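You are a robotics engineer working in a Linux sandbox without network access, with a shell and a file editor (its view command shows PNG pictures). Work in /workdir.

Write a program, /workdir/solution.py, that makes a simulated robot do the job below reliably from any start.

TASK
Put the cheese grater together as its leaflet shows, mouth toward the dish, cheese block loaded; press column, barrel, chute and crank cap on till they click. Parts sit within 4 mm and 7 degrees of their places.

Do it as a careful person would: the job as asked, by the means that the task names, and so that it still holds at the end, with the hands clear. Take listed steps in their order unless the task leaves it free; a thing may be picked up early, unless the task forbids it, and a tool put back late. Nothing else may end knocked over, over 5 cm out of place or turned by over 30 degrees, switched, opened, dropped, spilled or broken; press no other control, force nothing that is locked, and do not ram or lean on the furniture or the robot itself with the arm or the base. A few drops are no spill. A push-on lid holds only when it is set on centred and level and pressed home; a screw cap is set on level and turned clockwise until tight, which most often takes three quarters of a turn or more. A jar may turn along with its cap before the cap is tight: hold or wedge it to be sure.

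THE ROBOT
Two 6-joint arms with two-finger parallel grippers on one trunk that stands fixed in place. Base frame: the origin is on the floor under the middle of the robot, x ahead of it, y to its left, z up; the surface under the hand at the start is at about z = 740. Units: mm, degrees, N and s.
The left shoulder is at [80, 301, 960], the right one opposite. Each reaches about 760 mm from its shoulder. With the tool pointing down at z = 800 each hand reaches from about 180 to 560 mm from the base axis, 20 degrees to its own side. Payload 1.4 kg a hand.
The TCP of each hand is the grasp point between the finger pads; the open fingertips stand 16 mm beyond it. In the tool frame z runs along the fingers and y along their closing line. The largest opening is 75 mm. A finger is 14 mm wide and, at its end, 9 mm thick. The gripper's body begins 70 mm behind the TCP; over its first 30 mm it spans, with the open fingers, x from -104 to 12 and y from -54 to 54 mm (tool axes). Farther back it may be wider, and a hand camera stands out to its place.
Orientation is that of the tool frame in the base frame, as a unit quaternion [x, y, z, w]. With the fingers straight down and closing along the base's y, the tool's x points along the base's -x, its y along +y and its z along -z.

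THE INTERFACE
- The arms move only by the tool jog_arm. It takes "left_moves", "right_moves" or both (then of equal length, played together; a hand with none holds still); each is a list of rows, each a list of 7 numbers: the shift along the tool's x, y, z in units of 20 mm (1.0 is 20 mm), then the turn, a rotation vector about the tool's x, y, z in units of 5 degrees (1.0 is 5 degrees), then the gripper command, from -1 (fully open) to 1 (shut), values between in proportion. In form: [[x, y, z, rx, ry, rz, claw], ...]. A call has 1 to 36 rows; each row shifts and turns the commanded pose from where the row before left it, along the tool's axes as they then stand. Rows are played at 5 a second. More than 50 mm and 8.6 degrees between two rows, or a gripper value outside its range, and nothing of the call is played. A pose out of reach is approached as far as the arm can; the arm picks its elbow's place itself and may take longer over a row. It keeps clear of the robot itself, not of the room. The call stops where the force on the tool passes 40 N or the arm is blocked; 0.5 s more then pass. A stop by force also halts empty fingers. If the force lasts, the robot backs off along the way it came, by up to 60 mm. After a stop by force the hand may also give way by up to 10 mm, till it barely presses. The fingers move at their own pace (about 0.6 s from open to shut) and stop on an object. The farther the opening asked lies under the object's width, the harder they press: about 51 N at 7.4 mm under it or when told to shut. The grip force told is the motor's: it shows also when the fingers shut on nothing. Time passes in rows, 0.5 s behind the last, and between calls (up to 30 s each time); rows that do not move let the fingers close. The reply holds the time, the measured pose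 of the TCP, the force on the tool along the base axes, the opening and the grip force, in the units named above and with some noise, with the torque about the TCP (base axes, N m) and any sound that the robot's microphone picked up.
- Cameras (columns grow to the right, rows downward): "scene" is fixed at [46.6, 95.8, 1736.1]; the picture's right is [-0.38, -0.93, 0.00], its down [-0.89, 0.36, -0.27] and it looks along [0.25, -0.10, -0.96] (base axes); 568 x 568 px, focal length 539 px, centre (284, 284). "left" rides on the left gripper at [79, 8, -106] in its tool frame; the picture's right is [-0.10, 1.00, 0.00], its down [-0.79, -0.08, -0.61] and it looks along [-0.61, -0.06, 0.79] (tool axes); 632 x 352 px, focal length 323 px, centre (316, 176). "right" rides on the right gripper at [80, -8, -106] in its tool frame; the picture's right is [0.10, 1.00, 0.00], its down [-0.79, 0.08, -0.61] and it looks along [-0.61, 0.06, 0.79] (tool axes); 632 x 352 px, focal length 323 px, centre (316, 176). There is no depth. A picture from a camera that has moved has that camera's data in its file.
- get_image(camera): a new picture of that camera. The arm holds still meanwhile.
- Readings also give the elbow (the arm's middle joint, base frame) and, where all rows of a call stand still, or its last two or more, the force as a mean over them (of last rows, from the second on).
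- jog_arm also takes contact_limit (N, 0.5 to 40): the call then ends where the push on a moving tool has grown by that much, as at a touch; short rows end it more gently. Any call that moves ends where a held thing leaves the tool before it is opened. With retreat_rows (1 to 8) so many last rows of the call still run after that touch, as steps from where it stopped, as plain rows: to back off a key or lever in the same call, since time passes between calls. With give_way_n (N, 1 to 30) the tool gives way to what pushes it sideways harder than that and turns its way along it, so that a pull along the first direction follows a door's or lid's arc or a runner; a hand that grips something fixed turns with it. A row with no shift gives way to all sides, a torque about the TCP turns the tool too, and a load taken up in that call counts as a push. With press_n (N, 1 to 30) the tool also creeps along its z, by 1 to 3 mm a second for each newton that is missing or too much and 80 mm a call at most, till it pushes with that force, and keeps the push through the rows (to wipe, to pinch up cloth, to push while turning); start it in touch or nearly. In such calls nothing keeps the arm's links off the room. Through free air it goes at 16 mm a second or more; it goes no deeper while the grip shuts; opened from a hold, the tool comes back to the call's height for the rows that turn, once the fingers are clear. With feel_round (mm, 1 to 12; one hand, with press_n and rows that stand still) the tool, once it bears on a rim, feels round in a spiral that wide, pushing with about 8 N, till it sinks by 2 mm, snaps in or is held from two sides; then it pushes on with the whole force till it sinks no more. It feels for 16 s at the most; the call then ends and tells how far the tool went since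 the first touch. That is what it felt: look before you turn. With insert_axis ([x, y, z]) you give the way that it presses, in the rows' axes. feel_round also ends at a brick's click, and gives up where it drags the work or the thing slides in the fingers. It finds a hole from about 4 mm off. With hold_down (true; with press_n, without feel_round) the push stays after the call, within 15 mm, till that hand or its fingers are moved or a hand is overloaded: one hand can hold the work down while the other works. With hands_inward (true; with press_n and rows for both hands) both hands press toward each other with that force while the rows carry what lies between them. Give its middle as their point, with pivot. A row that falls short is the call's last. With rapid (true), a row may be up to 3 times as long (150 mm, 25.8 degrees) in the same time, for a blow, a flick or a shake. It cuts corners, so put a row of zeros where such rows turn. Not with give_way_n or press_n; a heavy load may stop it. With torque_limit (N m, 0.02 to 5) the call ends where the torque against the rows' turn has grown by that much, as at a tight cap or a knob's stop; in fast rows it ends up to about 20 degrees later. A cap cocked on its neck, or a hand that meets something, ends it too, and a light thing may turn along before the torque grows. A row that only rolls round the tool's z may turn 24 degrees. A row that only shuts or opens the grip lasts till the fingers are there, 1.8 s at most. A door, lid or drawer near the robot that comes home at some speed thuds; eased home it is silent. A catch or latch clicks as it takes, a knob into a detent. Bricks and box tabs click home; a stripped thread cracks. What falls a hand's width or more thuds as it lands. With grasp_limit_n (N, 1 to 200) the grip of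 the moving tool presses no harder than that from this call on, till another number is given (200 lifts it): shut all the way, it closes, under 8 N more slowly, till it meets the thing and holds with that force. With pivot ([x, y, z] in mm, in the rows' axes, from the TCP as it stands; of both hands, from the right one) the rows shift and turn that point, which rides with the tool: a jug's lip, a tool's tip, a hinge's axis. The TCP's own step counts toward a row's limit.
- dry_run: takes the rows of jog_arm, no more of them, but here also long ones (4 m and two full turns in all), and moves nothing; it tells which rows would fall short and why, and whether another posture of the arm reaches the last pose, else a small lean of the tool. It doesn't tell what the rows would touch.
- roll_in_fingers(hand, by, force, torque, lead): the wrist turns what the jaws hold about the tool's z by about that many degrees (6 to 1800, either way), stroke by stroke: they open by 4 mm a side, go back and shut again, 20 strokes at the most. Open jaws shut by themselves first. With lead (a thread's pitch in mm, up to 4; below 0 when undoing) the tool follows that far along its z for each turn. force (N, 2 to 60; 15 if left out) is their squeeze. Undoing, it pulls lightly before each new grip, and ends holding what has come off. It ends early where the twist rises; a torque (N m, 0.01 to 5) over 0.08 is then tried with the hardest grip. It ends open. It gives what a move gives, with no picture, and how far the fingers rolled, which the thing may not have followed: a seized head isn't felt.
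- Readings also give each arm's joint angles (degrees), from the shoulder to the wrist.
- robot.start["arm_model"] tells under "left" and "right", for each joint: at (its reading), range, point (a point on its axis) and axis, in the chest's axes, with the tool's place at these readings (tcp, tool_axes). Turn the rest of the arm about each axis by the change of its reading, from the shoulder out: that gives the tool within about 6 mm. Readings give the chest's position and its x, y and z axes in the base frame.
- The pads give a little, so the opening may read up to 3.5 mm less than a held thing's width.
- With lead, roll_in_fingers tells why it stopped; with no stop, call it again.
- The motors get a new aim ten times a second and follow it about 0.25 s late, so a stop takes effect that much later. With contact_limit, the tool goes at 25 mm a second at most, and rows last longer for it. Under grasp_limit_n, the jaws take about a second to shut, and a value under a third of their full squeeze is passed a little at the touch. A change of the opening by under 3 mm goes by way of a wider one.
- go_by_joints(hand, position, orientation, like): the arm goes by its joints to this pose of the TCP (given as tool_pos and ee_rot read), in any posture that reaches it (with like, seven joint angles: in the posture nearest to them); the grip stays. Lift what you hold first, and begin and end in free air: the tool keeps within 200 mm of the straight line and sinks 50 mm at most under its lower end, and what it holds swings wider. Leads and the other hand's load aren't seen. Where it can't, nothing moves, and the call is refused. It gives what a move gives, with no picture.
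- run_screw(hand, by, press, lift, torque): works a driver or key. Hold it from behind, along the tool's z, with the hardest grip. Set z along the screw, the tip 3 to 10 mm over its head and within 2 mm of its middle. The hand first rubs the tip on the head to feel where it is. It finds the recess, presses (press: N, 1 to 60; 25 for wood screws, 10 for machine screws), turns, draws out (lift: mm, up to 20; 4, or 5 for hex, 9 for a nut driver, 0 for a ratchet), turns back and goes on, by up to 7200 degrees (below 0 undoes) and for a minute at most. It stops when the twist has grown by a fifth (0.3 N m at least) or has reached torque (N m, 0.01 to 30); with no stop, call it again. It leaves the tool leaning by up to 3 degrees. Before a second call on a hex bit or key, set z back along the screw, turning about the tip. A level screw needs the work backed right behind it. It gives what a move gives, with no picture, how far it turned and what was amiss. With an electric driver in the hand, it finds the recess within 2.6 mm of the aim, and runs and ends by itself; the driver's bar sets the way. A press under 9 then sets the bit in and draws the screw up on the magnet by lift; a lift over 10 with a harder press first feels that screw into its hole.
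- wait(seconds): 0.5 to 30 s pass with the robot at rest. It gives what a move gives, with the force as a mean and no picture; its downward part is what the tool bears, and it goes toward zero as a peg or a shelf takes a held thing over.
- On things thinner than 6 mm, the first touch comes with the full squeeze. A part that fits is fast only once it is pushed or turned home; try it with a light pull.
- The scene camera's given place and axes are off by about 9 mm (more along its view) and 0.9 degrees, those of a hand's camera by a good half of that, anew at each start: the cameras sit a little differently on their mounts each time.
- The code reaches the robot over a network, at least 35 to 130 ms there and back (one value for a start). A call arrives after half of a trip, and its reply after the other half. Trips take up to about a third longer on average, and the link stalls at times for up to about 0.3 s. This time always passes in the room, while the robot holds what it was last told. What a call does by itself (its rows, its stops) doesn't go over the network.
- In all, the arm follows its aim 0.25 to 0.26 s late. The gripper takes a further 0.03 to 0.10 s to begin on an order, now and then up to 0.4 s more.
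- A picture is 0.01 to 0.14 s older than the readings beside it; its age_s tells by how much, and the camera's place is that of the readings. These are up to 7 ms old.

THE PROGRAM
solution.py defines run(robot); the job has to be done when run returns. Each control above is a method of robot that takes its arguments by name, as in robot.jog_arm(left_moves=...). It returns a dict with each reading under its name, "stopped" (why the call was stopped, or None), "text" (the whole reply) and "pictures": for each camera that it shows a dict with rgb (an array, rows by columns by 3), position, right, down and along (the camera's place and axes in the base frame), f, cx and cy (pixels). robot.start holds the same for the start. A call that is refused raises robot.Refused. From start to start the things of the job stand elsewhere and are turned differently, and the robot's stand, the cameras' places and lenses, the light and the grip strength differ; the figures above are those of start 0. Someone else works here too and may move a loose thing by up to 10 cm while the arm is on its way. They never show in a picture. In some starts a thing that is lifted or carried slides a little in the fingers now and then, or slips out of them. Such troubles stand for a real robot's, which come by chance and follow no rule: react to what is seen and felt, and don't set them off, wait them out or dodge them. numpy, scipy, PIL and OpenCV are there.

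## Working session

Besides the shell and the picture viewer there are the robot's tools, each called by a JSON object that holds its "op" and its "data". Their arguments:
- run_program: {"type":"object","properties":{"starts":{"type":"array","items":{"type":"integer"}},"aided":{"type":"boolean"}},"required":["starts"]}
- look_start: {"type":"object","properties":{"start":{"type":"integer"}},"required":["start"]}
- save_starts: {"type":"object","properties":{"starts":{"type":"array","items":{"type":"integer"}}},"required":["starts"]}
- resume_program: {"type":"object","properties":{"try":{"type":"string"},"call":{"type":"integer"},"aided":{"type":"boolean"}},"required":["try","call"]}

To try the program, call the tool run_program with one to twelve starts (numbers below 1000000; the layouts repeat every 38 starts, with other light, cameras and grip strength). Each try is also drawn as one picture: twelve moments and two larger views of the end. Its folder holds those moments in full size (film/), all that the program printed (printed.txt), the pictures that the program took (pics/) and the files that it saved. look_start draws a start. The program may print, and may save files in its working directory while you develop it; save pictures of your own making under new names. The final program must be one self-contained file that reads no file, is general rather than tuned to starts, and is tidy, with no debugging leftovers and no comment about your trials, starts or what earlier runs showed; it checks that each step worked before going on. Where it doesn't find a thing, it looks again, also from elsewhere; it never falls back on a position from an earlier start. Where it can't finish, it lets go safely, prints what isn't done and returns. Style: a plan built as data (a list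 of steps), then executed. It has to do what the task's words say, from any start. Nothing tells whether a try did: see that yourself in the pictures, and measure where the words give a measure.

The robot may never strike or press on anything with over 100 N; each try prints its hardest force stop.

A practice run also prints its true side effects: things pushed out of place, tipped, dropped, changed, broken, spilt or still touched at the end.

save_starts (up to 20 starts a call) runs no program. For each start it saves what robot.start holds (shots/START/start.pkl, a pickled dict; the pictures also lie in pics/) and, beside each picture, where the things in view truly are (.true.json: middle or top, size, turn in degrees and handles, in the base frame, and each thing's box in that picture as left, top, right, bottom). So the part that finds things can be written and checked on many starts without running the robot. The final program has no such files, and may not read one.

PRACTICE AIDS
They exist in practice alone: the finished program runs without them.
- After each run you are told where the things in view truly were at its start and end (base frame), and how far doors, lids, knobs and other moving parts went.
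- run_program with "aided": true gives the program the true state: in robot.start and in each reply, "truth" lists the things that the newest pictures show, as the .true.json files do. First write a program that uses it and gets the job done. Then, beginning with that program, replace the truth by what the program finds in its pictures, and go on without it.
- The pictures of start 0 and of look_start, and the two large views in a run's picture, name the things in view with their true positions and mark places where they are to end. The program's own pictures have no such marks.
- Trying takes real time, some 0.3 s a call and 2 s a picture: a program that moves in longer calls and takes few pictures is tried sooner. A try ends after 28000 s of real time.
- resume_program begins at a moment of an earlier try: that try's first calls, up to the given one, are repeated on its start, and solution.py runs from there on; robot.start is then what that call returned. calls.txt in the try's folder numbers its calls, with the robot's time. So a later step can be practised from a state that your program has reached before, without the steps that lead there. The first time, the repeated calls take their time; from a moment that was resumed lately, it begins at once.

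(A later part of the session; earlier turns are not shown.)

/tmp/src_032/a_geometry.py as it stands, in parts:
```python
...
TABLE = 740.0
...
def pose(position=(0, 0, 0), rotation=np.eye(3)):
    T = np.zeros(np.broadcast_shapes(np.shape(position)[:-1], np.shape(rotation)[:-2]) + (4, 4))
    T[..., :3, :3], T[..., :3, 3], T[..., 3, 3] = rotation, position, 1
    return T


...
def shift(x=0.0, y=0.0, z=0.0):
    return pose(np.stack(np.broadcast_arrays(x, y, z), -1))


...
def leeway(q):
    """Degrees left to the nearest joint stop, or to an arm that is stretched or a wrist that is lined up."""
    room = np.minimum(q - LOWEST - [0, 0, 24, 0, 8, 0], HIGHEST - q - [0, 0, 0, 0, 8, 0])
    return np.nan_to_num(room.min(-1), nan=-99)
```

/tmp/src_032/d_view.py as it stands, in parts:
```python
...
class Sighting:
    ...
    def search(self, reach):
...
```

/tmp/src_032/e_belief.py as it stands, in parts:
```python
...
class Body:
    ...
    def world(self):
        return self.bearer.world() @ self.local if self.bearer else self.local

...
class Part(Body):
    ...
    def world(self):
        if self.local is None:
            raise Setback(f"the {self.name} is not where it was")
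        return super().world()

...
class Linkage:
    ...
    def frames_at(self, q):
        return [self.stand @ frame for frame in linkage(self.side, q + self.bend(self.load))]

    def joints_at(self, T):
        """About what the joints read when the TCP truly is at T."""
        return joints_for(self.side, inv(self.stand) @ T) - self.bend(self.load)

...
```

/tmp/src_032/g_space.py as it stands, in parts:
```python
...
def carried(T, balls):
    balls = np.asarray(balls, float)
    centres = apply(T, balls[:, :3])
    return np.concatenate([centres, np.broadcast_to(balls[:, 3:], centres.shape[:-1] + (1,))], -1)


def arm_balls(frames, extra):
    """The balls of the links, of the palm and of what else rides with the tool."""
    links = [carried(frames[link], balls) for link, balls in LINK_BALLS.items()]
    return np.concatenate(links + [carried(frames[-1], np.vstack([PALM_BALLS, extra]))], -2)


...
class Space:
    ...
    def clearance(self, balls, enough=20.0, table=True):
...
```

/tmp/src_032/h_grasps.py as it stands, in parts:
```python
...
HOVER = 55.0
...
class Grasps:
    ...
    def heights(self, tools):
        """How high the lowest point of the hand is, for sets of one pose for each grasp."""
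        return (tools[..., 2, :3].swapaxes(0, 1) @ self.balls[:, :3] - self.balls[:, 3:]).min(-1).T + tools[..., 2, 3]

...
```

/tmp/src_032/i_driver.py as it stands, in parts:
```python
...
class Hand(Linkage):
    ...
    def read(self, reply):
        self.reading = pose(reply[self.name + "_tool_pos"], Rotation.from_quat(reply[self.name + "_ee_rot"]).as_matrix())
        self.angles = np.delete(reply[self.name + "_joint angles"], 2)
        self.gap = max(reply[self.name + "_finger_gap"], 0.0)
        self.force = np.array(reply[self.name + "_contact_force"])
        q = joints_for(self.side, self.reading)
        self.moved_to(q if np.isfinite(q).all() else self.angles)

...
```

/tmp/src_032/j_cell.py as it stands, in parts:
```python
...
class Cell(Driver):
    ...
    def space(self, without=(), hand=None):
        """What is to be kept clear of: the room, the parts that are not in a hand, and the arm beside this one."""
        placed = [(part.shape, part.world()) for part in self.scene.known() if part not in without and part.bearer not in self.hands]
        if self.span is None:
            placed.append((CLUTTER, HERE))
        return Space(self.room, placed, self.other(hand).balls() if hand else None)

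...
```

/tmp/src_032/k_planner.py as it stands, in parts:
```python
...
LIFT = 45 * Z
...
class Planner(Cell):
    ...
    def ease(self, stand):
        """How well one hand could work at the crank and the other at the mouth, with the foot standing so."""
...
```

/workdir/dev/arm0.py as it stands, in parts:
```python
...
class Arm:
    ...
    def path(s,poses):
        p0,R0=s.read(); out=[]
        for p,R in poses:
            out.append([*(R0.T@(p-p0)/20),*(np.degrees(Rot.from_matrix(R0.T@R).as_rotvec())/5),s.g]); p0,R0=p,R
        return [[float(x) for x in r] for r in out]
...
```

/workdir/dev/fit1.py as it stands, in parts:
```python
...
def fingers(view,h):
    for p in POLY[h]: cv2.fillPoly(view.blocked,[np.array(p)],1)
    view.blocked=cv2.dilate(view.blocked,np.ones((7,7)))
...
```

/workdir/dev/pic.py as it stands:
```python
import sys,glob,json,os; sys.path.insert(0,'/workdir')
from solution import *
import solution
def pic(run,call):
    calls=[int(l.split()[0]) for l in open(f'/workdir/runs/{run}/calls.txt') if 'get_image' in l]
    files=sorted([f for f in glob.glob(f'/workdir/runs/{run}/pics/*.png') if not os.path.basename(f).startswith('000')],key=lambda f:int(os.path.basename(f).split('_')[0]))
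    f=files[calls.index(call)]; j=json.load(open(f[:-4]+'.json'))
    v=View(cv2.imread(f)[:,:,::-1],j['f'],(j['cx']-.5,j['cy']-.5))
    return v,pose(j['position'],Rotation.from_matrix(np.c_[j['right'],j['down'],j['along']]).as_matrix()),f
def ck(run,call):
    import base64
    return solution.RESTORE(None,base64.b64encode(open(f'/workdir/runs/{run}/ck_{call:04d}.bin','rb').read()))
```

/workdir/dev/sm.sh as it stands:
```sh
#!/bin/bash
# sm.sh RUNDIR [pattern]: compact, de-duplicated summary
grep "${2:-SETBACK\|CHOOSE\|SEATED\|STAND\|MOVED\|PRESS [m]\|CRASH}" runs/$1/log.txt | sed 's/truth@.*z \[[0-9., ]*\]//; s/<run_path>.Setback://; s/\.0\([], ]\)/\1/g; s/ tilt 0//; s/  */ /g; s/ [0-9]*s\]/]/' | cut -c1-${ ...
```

```bash
cd /workdir; for s in 175 188 160 181 180 161 176 172; do grep "STEP end" runs/033_start$s/log.txt | sed 's/ROOM.*\]//'; done; W=170 dev/sm.sh 033_start169; W=170 dev/sm.sh 033_start171 | tail -12; tail -12 runs/033_start171/log.txt | cut -c1-200
```

```text
[1203 1637s] STEP end  clicks 5-1/4
[1186 1673s] STEP end  clicks 4-0/4
[1519 2278s] STEP end  clicks 4-0/4
[885 1184s] STEP end  clicks 4-0/4
[908 1189s] STEP end  clicks 6-2/4
[1221 1549s] STEP end  clicks 4-0/4
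[875 1199s] STEP end  clicks 4-0/4
[1028 1433s] STEP end  clicks 6-2/4
[47] STAND [402.1 154.6 740.1] yaw 100 -> [420. 120. 740.] yaw 114 tilt 0 [] 
[82] CHOOSE dish [341.3 353.5 739.9] yaw -1 take 37 end 37 direct 37 stops 1 score 37
[130] SEATED dish True False [-0.3 0.7 0.6 0. -0.2 0. ] 
[130] CHOOSE column [289.9 167.6 740. ] yaw -9 take 37 end 37 direct 37 stops 1 score 37
[178] SEATED column True True [ 0.1 -0.1 -0.2 -0.4 0.2 0. ] 
[178] CHOOSE barrel [473.8 321.8 739.9] yaw -46 take 37 end 37 direct -inf stops 19 score 30
[215] CHOOSE barrel [318.3 38.3 740. ] yaw 40 take 37 end 37 direct 37 stops 1 score 37
[279] SEATED barrel True True [ 0. -0.2 1.4 -0.2 -0.1 0.1] 
[283] MOVED drum 279 [591, 89, 788] 173 -> 283 [599, 145, 788] 174
[299] CHOOSE drum [587.4 154.6 740. ] yaw -94 take -inf end 35 direct -inf stops 1 score -inf
[299] SETBACK fetch < fit < attempt :: no grasp takes the drum to its place
[308] CHOOSE drum [587.6 154.3 740. ] yaw -97 take -inf end 35 direct -inf stops 1 score -inf
[317] CHOOSE drum [587.9 154.2 740. ] yaw -93 take -inf end 35 direct -inf stops 1 score -inf
[326] CHOOSE drum [588. 154.2 740. ] yaw -97 take -inf end 35 direct -inf stops 1 score -inf
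[341] CHOOSE drum [588. 154.2 740. ] yaw -96 take -inf end 35 direct -inf stops 1 score -inf
[356] CHOOSE drum [588.1 154.2 740. ] yaw -95 take -inf end 35 direct -inf stops 1 score -inf
[132] CHOOSE dish [608.9 75.8 740. ] yaw -8 take 36 end 37 direct 36 stops 1 score 36
[183] SEATED dish True False [-1.4 -0.3 -0.3 0.2 -0.3 -0. ] 
[183] CHOOSE column [401.4 340.7 740. ] yaw 72 take 37 end 37 direct 36 stops 1 score 36
[238] SEATED column True True [ 0.4 0.4 -0.9 0.8 0. -1. ] 
[238] CHOOSE barrel [522. 340.9 740. ] yaw -125 take 37 end 36 direct -inf stops 91 score 28
[274] CHOOSE barrel [496.6 256.1 740. ] yaw -100 take 37 end 36 direct 36 stops 1 score 36
[360] SEATED barrel True True [-0.4 0.1 0.8 0.3 -0.6 2.2] 
[370] CHOOSE drum [553.6 169.8 739.9] yaw -129 take 37 end 35 direct -inf stops 1002 score 17
[370] CHOOSE drum [553.6 169.8 739.9] yaw -129 take 37 end 35 direct -inf stops 925 score 18
[418] CHOOSE drum [549.1 149. 766.6] yaw -140 tilt 92 take 36 end 35 direct -inf stops 617 score 23
[470] CHOOSE drum [505.6 194.6 766.9] yaw -161 tilt 92 take 30 end 35 direct -inf stops 232 score 22
[511] SETBACK read_square < fetch < fit < attempt :: the drum's shaft was not seen
[511 686s] STEP put the drum in its place clicks 2-0/2
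[511 686s] SETBACK read_square < fetch < fit < attempt :: <run_path>.Setback: the drum's shaft was not seen
[511 686s] STEP put the drum in its place clicks 2-0/2
[511 686s] SETBACK read_square < fetch < fit < attempt :: <run_path>.Setback: the drum's shaft was not seen
[511 686s] STEP put the drum in its place clicks 2-0/2
[511 686s] SETBACK read_square < fetch < fit < attempt :: <run_path>.Setback: the drum's shaft was not seen
[511 686s] STEP put the drum in its place clicks 2-0/2
[511 686s] SETBACK read_square < fetch < fit < attempt :: <run_path>.Setback: the drum's shaft was not seen
[511 686s] STEP put the drum in its place clicks 2-0/2
[511 686s] SETBACK read_square < fetch < fit < attempt :: <run_path>.Setback: the drum's shaft was not seen
[512 692s]  jog l 17 sum [ 218.   -19.2 -389.1  -25.6    1.7  -53. ] at [ 230.6  309.1 1078.4] F [ 1.3 -0.1  1.9] gap 63.7  
[512 692s] STEP end ROOM 436 706 -353 [2694, 6390] clicks 2-0/2
```

```bash
cd /workdir && for r in runs/033_*; do echo $r $(grep -o "ROOM [-0-9 ]*" $r/log.txt | sed -n '1p;$p' | tr '\n' ' ') $(grep -m1 CHOOSE $r/log.txt | grep -o "\[ *[0-9][0-9][0-9]\.[^]]*\]" | tr '\n' ' '); done; ls runs/033_start169/ck* | tr '\n' ' '; cat > /tmp/d2.py <<'E'
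import sys; sys.path.insert(0,'/workdir/dev')
from pic import *
solution.LOG=lambda *a:None
c=ck('033_start169',int(sys.argv[1]))
d=c.parts['drum']; g=c.grasps['drum']; print(d.world().round(2), c.room.leaflet, c.room.wall)
sp=c.space([d])
for h in c.hands:
    tools=d.world()@g.poses; ok=g.heights(tools[None])[0]>TABLE
    J=h.joints_at(np.stack([tools,pose(LIFT)@tools,tools@shift(z=-HOVER)])); ease=leeway(J)
    for i in np.flatnonzero(ok&(ease.min(0)>-5)):
        T=tools[i]; tips=sp.clearance(carried(T,g.fingers[i])[None],6); body=sp.clearance(arm_balls(h.frames_at(J[:,i]),np.zeros((0,4))))
        print(h.name,i,g.widths[i],(T[:3,2]).round(2)*10,(T[:3,0]).round(2)*10,ease[:,i],tips,body)
E
python /tmp/d2.py 299 | head -50
```

```text
runs/033_start153 ROOM 497 710 -300 ROOM 496 705 -301 [438.8 10.2 739.9] [438.0, -4.0, 747.0] [740.0, 755.0]
runs/033_start160 ROOM 431 662 -361 ROOM 430 653 -361 [522.2 25.1 740. ] [527.0, 21.0, 761.0] [740.0, 783.0]
runs/033_start161 ROOM 431 690 -363 ROOM 431 689 -362 [358.8 -9.7 740. ] [371.0, -12.0, 771.0] [740.0, 802.0]
runs/033_start168 ROOM 426 682 -368 ROOM 425 685 -366 [434.8 255.9 740. ] [458.0, 255.0, 783.0] [740.0, 826.0]
runs/033_start169 ROOM 437 652 -360 ROOM 437 654 -358 [341.3 353.5 739.9] [355.0, 346.0, 757.0] [740.0, 775.0]
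runs/033_start171 ROOM 436 706 -352 ROOM 436 706 -353 [632.6 193.2 740. ] [652.0, 178.0, 788.0] [740.0, 836.0]
runs/033_start172 ROOM 487 671 -306 ROOM 481 674 -307 [346. 346.9 740. ] [352.0, 336.0, 757.0] [740.0, 775.0]
runs/033_start175 ROOM 480 650 -312 ROOM 475 646 -313 [349.5 -54.3 740. ] [350.0, -57.0, 761.0] [740.0, 783.0]
runs/033_start176 ROOM 486 698 -310 ROOM 486 697 -307 [600.6 150.9 739.9] [614.0, 140.0, 757.0] [740.0, 775.0]
runs/033_start180 ROOM 424 622 -367 ROOM 421 625 -368 [533.8 143.1 739.9] [531.0, 144.0, 757.0] [740.0, 775.0]
runs/033_start181 ROOM 428 584 -363 ROOM 428 584 -363 [ 252.4 -104. 740. ] [273.0, -104.0, 747.0] [740.0, 755.0]
runs/033_start188 ROOM 528 704 -257 ROOM 534 699 -256 [359.3 398.6 740. ] [366.0, 388.0, 757.0] [740.0, 775.0]
runs/033_start169/ck_0000.bin runs/033_start169/ck_0047.bin runs/033_start169/ck_0079.bin runs/033_start169/ck_0082.bin runs/033_start169/ck_0130.bin runs/033_start169/ck_0178.bin runs/033_start169/ck_0279.bin runs/033_start169/ck_0299.bin runs/033_start169/ck_0308.bin runs/033_start169/ck_0317.bin runs/033_start169/ck_0332.bin runs/033_start169/ck_0347.bin runs/033_start169/ck_0357.bin [[ -0.1   1.   -0.  587.4]
 [ -1.   -0.1  -0.  154.6]
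 [ -0.    0.    1.  740. ]
 [  0.    0.    0.    1. ]] 653.7602622938898 437.3854656176294
left 29 50.0 [ 8.6 -0.5 -5. ] [-5.   0.3 -8.7] [54.1 61.8 52.6] [6.] [-10.    0.7 -27.5]
left 30 50.0 [ 8.1 -0.5 -5.9] [-5.9  0.4 -8.1] [65.9 66.6 61. ] [6.] [  4.6  -7.6 -27.5]
left 31 50.0 [ 6.7 -0.4 -7.4] [-7.4  0.5 -6.7] [61.7 59.  68.6] [6.] [  4.1  -9.7 -37.3]
left 32 50.0 [ 5.  -0.3 -8.7] [-8.6  0.6 -5. ] [42.  37.7 49.5] [6.] [  1.    1.9 -15.4]
```

```bash
cd /workdir && W=170 dev/sm.sh 033_start153 'text:\|PRESS' | awk '/CHOOSE crank/{s=1} s' | head -60
```

```text
(no output)
```

```bash
cd /workdir && cat dev/sm.sh; grep 'text:\|PRESS\|CHOOSE\|SETBACK\|SEATED\|MOVED' runs/033_start153/log.txt | awk '/CHOOSE crank/{s=1} s' | sed 's/truth@.*z \[[^]]*\]//; s/<run_path>.Setback: //' | cut -c1-170 | head -50
```

```text
#!/bin/bash
# sm.sh RUNDIR [pattern]: compact, de-duplicated summary
grep "${2:-SETBACK\|CHOOSE\|SEATED\|STAND\|MOVED\|PRESS [m]\|CRASH}" runs/$1/log.txt | sed 's/truth@.*z \[[0-9., ]*\]//; s/<run_path>.Setback://; s/\.0\([], ]\)/\1/g; s/ tilt 0//; s/  */ /g; s/ [0-9]*s\]/]/' | cut -c1-${W:-150} | awk '{k=$0; sub(/^\[[0-9]*\]/,"",k); if(!s[k]++) print}'
[524 693s] CHOOSE crank [522.5  34.5 739.9] yaw 103 tilt 0  take 31 end 34 direct 23 stops 1 score 24
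[572 760s] PRESS lined crank left 21.4 [-0.2 -0.  21.5  0.3 -0.2 -0.4] F [-1.4  0.  -1.1] clicks 2 0
[576 764s] PRESS touched crank left 13.7 [ 0.3 -0.5 13.6  0.3 -0.2 -0.4] F [-4.  -3.5  1.5] clicks 2 0
[594 782s] PRESS engaged crank left 1.0 [-0.3 -0.5 -0.8 -0.1  0.3 -0.2] F [-4.4 -8.3  3.6] clicks 2 0
[599 786s] PRESS finished crank left 0.3 [-0.5 -0.5 -0.1  0.   0.3 -0.2] F [ 3.6 -0.8  0.3] clicks 2 0
[600 787s] PRESS relaxed crank left 0.3 [-0.4 -0.6 -0.1  0.   0.3 -0.2] F [ 2.2 -1.2  0.6] clicks 2 0
[608 795s] SEATED crank True False [-0.4 -0.3 -0.7  0.2  1.4 -1.6] 
[608 795s] CHOOSE cap [415.6 -37.3 739.7] yaw 0 tilt 0  take 35 end 33 direct 20 stops 26 score 21
[608 795s] CHOOSE cap [415.6 -37.3 739.7] yaw 0 tilt 0  take 35 end 33 direct 20 stops 26 score 21
[647 856s]    text: heard: pop
[650 859s] SETBACK check_joints < engage < fit < attempt :: a joint of the grater has popped open
[656 868s] MOVED drum 639 [400.0, 66.0, 860.0] -180.0 -> 656 [399.0, 58.0, 861.0] 123.0 tilt 95
[656 868s] MOVED crank 639 [398.0, 21.0, 834.0] 129.0 -> 656 [399.0, 14.0, 831.0] 115.0 tilt 97
[656 868s] MOVED barrel 639 [399.0, 73.0, 856.0] -89.0 -> 656 [399.0, 65.0, 858.0] -88.0 tilt 5
[673 894s] CHOOSE barrel [397.7  88.4 812.9] yaw -88 tilt 1  take 35 end 34 direct 34 stops 1 score 34
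[678 905s] SETBACK seize < press_again < fit < attempt :: the barrel is not where it was
[678 905s] CHOOSE barrel [397.7  88.4 812.9] yaw -88 tilt 1  take 35 end 34 direct 34 stops 1 score 34
[681 908s] SETBACK seize < press_again < fit < attempt :: the barrel is not where it was
[681 908s] CHOOSE barrel [397.7  88.4 813. ] yaw -88 tilt 1  take 35 end 34 direct 34 stops 1 score 34
[686 920s] SETBACK seize < press_again < fit < attempt :: the barrel is not where it was
[686 920s] CHOOSE barrel [397.7  88.3 812.9] yaw -88 tilt 1  take 35 end 34 direct 34 stops 1 score 34
[690 930s] SETBACK seize < press_again < fit < attempt :: the barrel is not where it was
[691 932s] CHOOSE barrel [397.7  88.3 812.9] yaw -88 tilt 1  take 35 end 34 direct 34 stops 1 score 34
[695 942s] SETBACK seize < press_again < fit < attempt :: the barrel is not where it was
[695 942s] CHOOSE barrel [397.7  88.3 812.9] yaw -88 tilt 1  take 35 end 34 direct 34 stops 1 score 34
[711 966s]    text: heard: snap
[711 966s] PRESS finished barrel left 1.5 [-1.3 -0.3  1.1  0.2  0.2  0.6] F [2.7 1.6 5.6] clicks 3 1
[712 967s] PRESS relaxed barrel left 1.4 [-1.5 -0.3  1.2  0.2  0.1  0.7] F [3.  0.6 3.8] clicks 3 1
[718 972s] SEATED barrel True True [-0.1 -0.1  1.9 -0.5  3.7  1.6] 
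[718 972s] CHOOSE cap [361.3 -22.5 740. ] yaw 40 tilt 0  take 33 end 31 direct 16 stops 36 score 18
[718 972s] CHOOSE cap [361.3 -22.5 740. ] yaw 40 tilt 0  take 33 end 31 direct 16 stops 36 score 18
[755 1024s] CHOOSE cap [360.2 -22.8 740. ] yaw 20 tilt 0  take 33 end 33 direct 20 stops 31 score 20
[755 1024s] CHOOSE cap [360.2 -22.8 740. ] yaw 20 tilt 0  take 33 end 33 direct 20 stops 31 score 20
[789 1079s]    text: heard: pop
[795 1085s] SETBACK check_joints < engage < fit < attempt :: a joint of the grater has popped open
[801 1094s] MOVED drum 785 [399.0, 63.0, 861.0] 126.0 -> 801 [399.0, 56.0, 862.0] 93.0 tilt 98
[801 1094s] MOVED crank 785 [399.0, 18.0, 832.0] 107.0 -> 801 [400.0, 11.0, 829.0] 93.0 tilt 99
[801 1094s] MOVED barrel 785 [399.0, 70.0, 857.0] -89.0 -> 801 [399.0, 64.0, 858.0] -89.0 tilt 8
[819 1117s] CHOOSE barrel [397.   88.4 814.3] yaw -88 tilt 4  take 35 end 34 direct 34 stops 1 score 34
[823 1127s] SETBACK seize < press_again < fit < attempt :: the barrel is not where it was
```

```bash
cd /workdir && grep -E '^\[(63[6-9]|64[0-9]|650|67[4-8]) ' runs/033_start153/log.txt | cut -c1-210; for s in 175 180 172; do echo == $s; grep -B2 'heard.*pop' runs/033_start$s/log.txt | grep -v ' step ' | cut -c1-170; done
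```

```text
[636 842s]  jog l 3 sum [0. 0. 0. 0. 0. 0.] at [355.   69.1 931.8] F [-1.3  2.  -0.8] gap 47.0  
[637 847s]  jog l 17 sum [109.   43.4 -13.2  27.9 -35.2  21.5] at [398.6 168.3 864. ] F [-0.6 -1.1  2.3] gap 47.0  
[638 848s]  jog l 1 sum [0. 0. 0. 0. 0. 0.] at [398.5 168.1 864.1] F [-0.6  0.6  2.1] gap 47.0  
[639 848s] LOOK l hopper:0.65/195/1 barrel:0.73/118/2 drum:0.75/135/2 foot:0.94/35/2 column:0.67/51/1 pusher:0.84/92/2 cheese:0.81/62/0 dish:0.65/24/6 | miss [] lost []
[640 849s]  jog l 2 sum [-5.6  3.   4.5 -0.4 -0.5  0.3] at [398.9 162.  865.3] F [-2.8 -0.4 -0.9] gap 47.0  
[640 849s]   step l miss [-1.5  0.3 -0.8] 0.6 lag [ 0.1 -0.2  0.3 -0.4 -0.4  0.8]
[641 850s]  jog l 2 sum [-2.4 -0.9  4.7  0.2 -0.1 -0.4] at [398.4 156.9 864.7] F [ 3.2  1.4 -0.4] gap 47.0  
[641 850s]   step l miss [-1.2  0.1 -0.1] 0.6 lag [ 0.1 -0.2  0.1 -0.2 -0.2  0.9]
[642 851s]  jog l 2 sum [-2.8 -0.7  4.6  0.1 -0.2 -0.3] at [396.6 151.7 864.7] F [-0.8  0.1 -0.7] gap 47.0  
[642 851s]   step l miss [ 0.4 -0.2  0.3] 0.2 lag [ 0.1 -0.3  0.3 -1.1 -0.2  0.9]
[643 852s]  jog l 2 sum [-4.  -0.8  4.8  0.2 -0.7 -0.2] at [395.9 145.8 865.5] F [-4.2  2.  -0.3] gap 47.1  
[643 852s]   step l miss [ 0.8  0.4 -0.3] 0.5 lag [-0.   0.  -0.  -0.2 -0.6 -0.3]
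[644 853s]  jog l 2 sum [-0.7  2.3  2.   0.  -0.1  1.1] at [399.8 145.1 866. ] F [-1.2  3.2  1.8] gap 46.8  
[644 853s]   slide l short -1.1 left -1.0 push 0.0 res 3.3 side [-3.3 -0.1 -0.8] F [-1.2  3.2  1.8] lag [ 0.2  0.1  0.  -0.1 -0.6 -0.7]
[645 854s]  jog l 2 sum [-0.5 -3.  -0.   0.1 -0.  -0.2] at [398.8 144.7 865.6] F [3.3 5.2 0.7] gap 46.8  
[645 854s]   slide l short -1.5 left -1.1 push 0.0 res 5.1 side [-2.2 -0.1 -0.4] F [3.3 5.2 0.7] lag [ 0.2 -0.1  0.2  0.3 -0.7 -0.7]
[646 855s]  jog l 2 sum [-0.4 -1.2  1.3  0.6 -0.1 -0.7] at [398.5 143.6 865.5] F [-0.9  5.7  0.8] gap 46.8  
[646 855s]   slide l short -2.6 left -2.1 push 1.0 res 5.7 side [-1.9 -0.1 -0.3] F [-0.9  5.7  0.8] lag [ 0.2  0.3 -0.2  0.9 -1.  -0.5]
[647 856s]  jog l 2 sum [ 1.7 -1.7  0.5  0.   0.3 -0. ] at [396.4 141.9 864.5] F [3.2 2.  0.5] gap 46.8  
[647 856s]    text: heard: pop
[647 856s]   slide l short -4.3 left -4.3 push 0.0 res 1.9 side [0.4 0.  0.6] F [3.2 2.  0.5] lag [ 0.1  0.2 -0.2  1.1 -0.5 -0.5]
[648 857s]  jog l 2 sum [-1.5  1.2  1.  -0.  -0.1 -1.1] at [398.3 139.8 867. ] F [-1.6  0.3  0.4] gap 46.8  
[648 857s]   slide l short -6.4 left -6.4 push 0.0 res 0.4 side [-1.5 -0.  -1.9] F [-1.6  0.3  0.4] lag [-0.   0.2  0.2  0.6 -0.4  0.1]
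[649 858s]  jog l 2 sum [-0.4  2.   2.8 -0.3 -0.2  0.7] at [398.1 137.9 866.5] F [-0.9  2.1  2.4] gap 46.8  
[649 858s]   slide l short -8.4 left -8.4 push 0.0 res 2.2 side [-1.3 -0.  -1.6] F [-0.9  2.1  2.4] lag [ 0.1  0.2  0.3 -0.2 -0.2 -0.3]
[650 859s]  jog l 2 sum [ 0.2  2.4 -0.3 -0.6  1.2  1.4] at [398.7 136.5 866.1] F [2.  3.6 1. ] gap 46.8  
[650 859s]   slide l short -9.8 left -9.6 push 0.0 res 3.6 side [-1.8 -0.  -1. ] F [2.  3.6 1. ] lag [ 0.1 -0.3  0.5 -0.6  0.7 -0.7]
[650 859s] SETBACK check_joints < engage < fit < attempt :: <run_path>.Setback: a joint of the grater has popped open
[674 899s]  jog r 16 sum [ -19.1 -249.1 -288.1   22.    26.5   32.5] at [ 255.1 -287.6 1071.1] F [ 0.6  1.2 -1.8] gap 34.7  
[675 900s]  jog l 3 sum [0. 0. 0. 0. 0. 0.] at [ 249.1  316.4 1074.6] F [-1.2  1.  -2.6] gap 73.1  
[676 905s]  jog l 18 sum [-209.4  -64.2  230.1   29.7    7.1   85.3] at [398.4 101.3 920.8] F [-3.5  1.9 -0.9] gap 73.1  
[677 905s]  jog l 1 sum [0. 0. 0. 0. 0. 0.] at [398.4 101.2 920.9] F [-5.1  3.  -0.9] gap 73.1  
[678 905s] LOOK l drum:0.56/147/8 hopper:0.76/242/3 foot:0.93/39/3 column:0.64/25/5 cheese:0.70/117/7 pusher:0.81/52/3 | miss ['barrel'] lost [] barrel(s0.45 n306 u6 c0.92 v0.78)
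[678 905s] SETBACK seize < press_again < fit < attempt :: <run_path>.Setback: the barrel is not where it was
[678 905s] STEP put the barrel in its place clicks 2-1/2
[678 905s] CHOOSE barrel [397.7  88.4 812.9] yaw -88 tilt 1 truth@678 [399.0, 65.0, 858.0] yaw -88.0 tilt 5 z [812.0, 903.0] take 35 end 34 direct 34 stops 1 score 34
== 175
[963 1334s]   feel short 5.9 left 6.2 res 4.5 drag 1.5 want [0.8 1.5 0.1] at [ 0.3 -0.   0. ] F [-4.6 -4.2  4.1] 0.7
[964 1335s]  jog r 2 sum [-2.1 -0.1 -0.7 -1.  -0.5 -2.4] at [333.6  34.6 924.7] F [0.9 2.3 8.4] gap 46.0  
[964 1335s]    text: heard: pop
== 180
[734 981s]   feel short 5.3 left 5.8 res 5.8 drag 1.8 want [-0.1 -1.1  0. ] at [ 0.4 -2.4  0. ] F [-1.7 -2.2  5.8] 0.6
[735 982s]  jog r 2 sum [-5.8  1.1 -0.7 -0.6 -1.1 -2.1] at [334.1   2.  926.6] F [-1.3 -2.3  4.6] gap 39.8  
[735 982s]    text: heard: pop
--
[745 992s]   feel short 5.4 left 6.4 res 9.4 drag 1.6 want [-1.  -1.9  0. ] at [ 0.3 -1.3  0. ] F [2.  2.6 9.4] 0.9
[746 993s]  jog r 2 sum [-0.4 -0.2  0.1 -0.8  0.3 -3.9] at [333.8   2.1 925.8] F [-0.5 -2.5  4.1] gap 39.8  
[746 993s]    text: heard: pop
== 172
[803 1149s]   feel short 5.5 left 5.8 res 4.7 drag 1.4 want [-0.2  0.5  0. ] at [ 0.5 -0.1 -0. ] F [-2.6  0.2  4.8] 0.5
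[804 1150s]  jog l 2 sum [-5.4 -5.4  2.5  1.  -1.7  2.1] at [380.9 101.5 924.8] F [-1.9 -0.7  8.2] gap 46.2  
[804 1150s]    text: heard: pop
--
[818 1165s]   feel short 4.8 left 5.6 res 7.4 drag 2.5 want [-1.8 -1.4  0. ] at [-0.  -3.2 -0. ] F [0.7 0.1 7.4] 0.8
[819 1166s]  jog l 2 sum [ 2.9  4.  -0.1 -0.9  0.6 -0.2] at [378.6  99.8 923.8] F [-1.3  0.7  6.8] gap 46.2  
[819 1166s]    text: heard: pop
```

```bash
cd /workdir && ls runs/033_start176/pics | head -5; grep 'SEATED\|backing\|heard' runs/033_start176/log.txt | sed 's/ z \[[^]]*\]//g; s/\.0//g' | cut -c1-200; cat > /tmp/back.py <<'E'
import sys,re
for d in sys.argv[1:]:
    L=open(d+'/log.txt').read().splitlines()
    for i,l in enumerate(L):
        if ' backing ' in l:
            j=i
            while j<len(L) and ' slide ' not in L[j]: j+=1
            out=[]
            while j<len(L) and (' slide ' in L[j] or ' jog ' in L[j] and j+1<len(L) and ('slide' in L[j+1] or 'heard' in L[j+1]) or 'heard' in L[j]):
                m=re.search(r'short (\S+) .* res (\S+)',L[j])
                if m: out.append(f'{m[1]}/{float(m[2]):.0f}')
                if 'heard' in L[j]: out.append('POP')
                j+=1
            print(d[-3:],l.split()[0],' '.join(out[-8:]))
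E
python /tmp/back.py runs/033_* runs/032_*
```

```text
000_left.json
000_left.png
000_right.json
000_right.png
000_scene.json
[102 135s] SEATED dish True False [-0.6 -0.6  0.7 -0.4 -0.2 -0. ] truth@102 [382, 172, 770] yaw -41 tilt 0 | truth@102 [381, 138, 758] yaw -91 tilt 0
[145 193s]    text: heard: snap
[151 198s] SEATED column True True [ 0.5  0.7 -0.4  0.5  0.4  0.4] truth@151 [380, 93, 793] yaw 180 tilt 0 | truth@151 [381, 138, 758] yaw -91 tilt 0
[201 276s]    text: heard: snap
[209 283s] SEATED barrel True True [-0.6  0.5  2.4  0.5  0.4  0.5] truth@209 [380, 97, 857] yaw -90 tilt 0 | truth@209 [381, 138, 758] yaw -91 tilt 0
[441 608s] backing [30.8 -inf]
[468 636s] SEATED drum True False [ 0.4  0.3  1.6  0.4 -0.3 -0. ] truth@468 [380, 87, 861] yaw -25 tilt 93 | truth@468 [380, 94, 857] yaw -91 tilt 4
[585 824s] backing [28.9]
[629 872s] SEATED crank True False [ 0.2 -0.4  0.4  0.3 -1.6 -0.4] truth@629 [378, 42, 832] yaw 113 tilt 97 | truth@629 [380, 87, 861] yaw -51 tilt 94
[655 918s] backing [29.7]
[693 961s]    text: heard: snap
[705 974s] SEATED cap True True [-0.   0.3  2.   0.1 -1.3  0. ] truth@705 [380, 40, 858] yaw -1 tilt 94 | truth@705 [380, 86, 861] yaw -60 tilt 94
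[753 1041s]    text: heard: snap
[760 1048s] SEATED chute True True [-0.1  0.2 -0.9 -0.7 -0.2  0.8] truth@760 [380, 85, 915] yaw 90 tilt 4 | truth@760 [380, 93, 858] yaw -91 tilt 4
[812 1118s] SEATED cheese True False [ 0.   0.  -0.2 -0.   0.2  0.4] truth@812 [378, 86, 904] yaw 90 tilt 5 | truth@812 [380, 85, 915] yaw 90 tilt 4
[874 1194s] SEATED pusher True False [-0.1 -0.   0.9 -0.6 -0.3 -0.2] truth@874 [380, 82, 953] yaw 90 tilt 4 | truth@874 [380, 85, 915] yaw 90 tilt 4
153 [490 -7.5/1 -9.0/1 -10.3/-1 -11.2/2 -11.9/3 -12.4/5 -12.8/6 -12.7/4
153 [549 -0.8/2 -1.0/3 -1.2/4 -1.0/6
153 [635 -1.1/3 -1.5/5 -2.6/6 POP -4.3/2 -6.4/0 -8.4/2 -9.8/4
153 [781 -0.7/-0 -1.1/1 -2.4/2
160 [1060 -5.2/3 -6.9/1 -8.8/2 -9.4/6 -11.6/2 -11.7/7 -11.8/2 -11.8/9
160 [1160 0.0/5 -0.5/9 -0.8/10
160 [1228 -0.1/5 -0.1/4 -0.2/6
161 [702 -10.7/1 -10.5/4 -12.0/2 -11.5/-2 -12.2/-2 -11.9/3 -12.3/6 -12.2/6
161 [857 -0.4/-0 -1.5/4 -1.5/3 -1.7/5 -2.1/6
161 [987 -0.3/1 -0.5/4 -0.8/6 -1.0/5
168 [587 -8.9/2 -10.5/4 -12.8/-1 -13.7/1 -14.7/4 -14.6/3 -14.7/4 -14.9/3
172 [480 -7.9/-0 -9.0/2 -10.0/1 -11.1/3 -11.7/5 -12.1/5 -12.1/5 -12.0/4
172 [635 -0.9/4 -1.7/5 -1.2/4 -1.2/3 -1.2/4
172 [723 -0.3/2 -0.4/3 -1.0/4
175 [490 -13.4/3 -14.1/3 -14.0/3 -14.4/6 -15.0/8 -14.8/6 -14.7/5 -14.7/5
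175 [751 -1.9/6 -2.0/3 -2.6/7 -2.5/7
175 [865 -0.4/2 -1.2/4 -0.8/4 -1.4/5 -1.4/6
176 [441 -11.7/1 -12.9/3 -13.2/1 -15.1/2 -16.1/4 -16.2/4 -16.4/2 -16.4/2
176 [585 -1.1/2 -2.0/4 -1.8/2 -1.7/1 -1.7/1
176 [655 -0.8/6 -1.0/6 -0.9/3 -0.8/3
180 [399 -12.8/2 -13.8/3 -13.6/2 -13.7/3 -14.5/3 -14.2/2 -14.3/2 -14.4/3
180 [501 -1.5/1 -1.9/2 -2.6/2 -3.2/4 -4.2/3 -3.9/2 -4.0/2 -4.4/3
180 [630 -2.2/1 -2.9/3 -3.4/4 -3.1/2 -3.1/2
181 [470 -9.6/0 -10.6/1 -11.5/3 -11.6/1 -12.5/3 -12.8/5 -12.9/5 -13.0/6
181 [606 -0.7/3 -1.2/2 -1.4/6
181 [679 -1.5/3 -1.9/5 -2.3/7
188 [391 -10.9/1 -12.6/0 -13.2/2 -13.3/2 -14.0/3 -13.8/3 -13.5/1 -13.5/1
188 [704 -2.0/1 -2.4/3 -2.2/2 -1.9/0
188 [938 -1.3/2 -1.9/1 -2.2/3
117 [627 -0.9/2 -1.1/1 -4.5/2 -7.3/1 -9.5/2 -10.1/3 -10.5/4 -10.7/3
117 [720 -0.5/0 -1.1/3 -1.6/8
117 [867 -0.3/3 -0.8/2 -1.8/7 -2.3/6 -2.9/6 -3.2/10
118 [584 -12.0/5 -11.6/6 -12.4/5 -11.4/3 -12.2/4 -11.6/3 -12.0/5 -12.1/5
118 [696 -0.1/3 -0.3/3 -0.3/2
```

```bash
cd /workdir; ls; wc -l src/*
```

```text
build.py
dev
pics
runs
shots
solution.py
src
start0
view
   132 src/a_geometry.py
   168 src/b_shape.py
    93 src/c_parts.py
   268 src/d_view.py
   196 src/e_belief.py
   109 src/f_scene.py
   138 src/g_space.py
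    95 src/h_grasps.py
   256 src/i_driver.py
   154 src/j_cell.py
   159 src/k_planner.py
   231 src/l_skills.py
   285 src/m_fitting.py
   110 src/z_main.py
  2394 total
```

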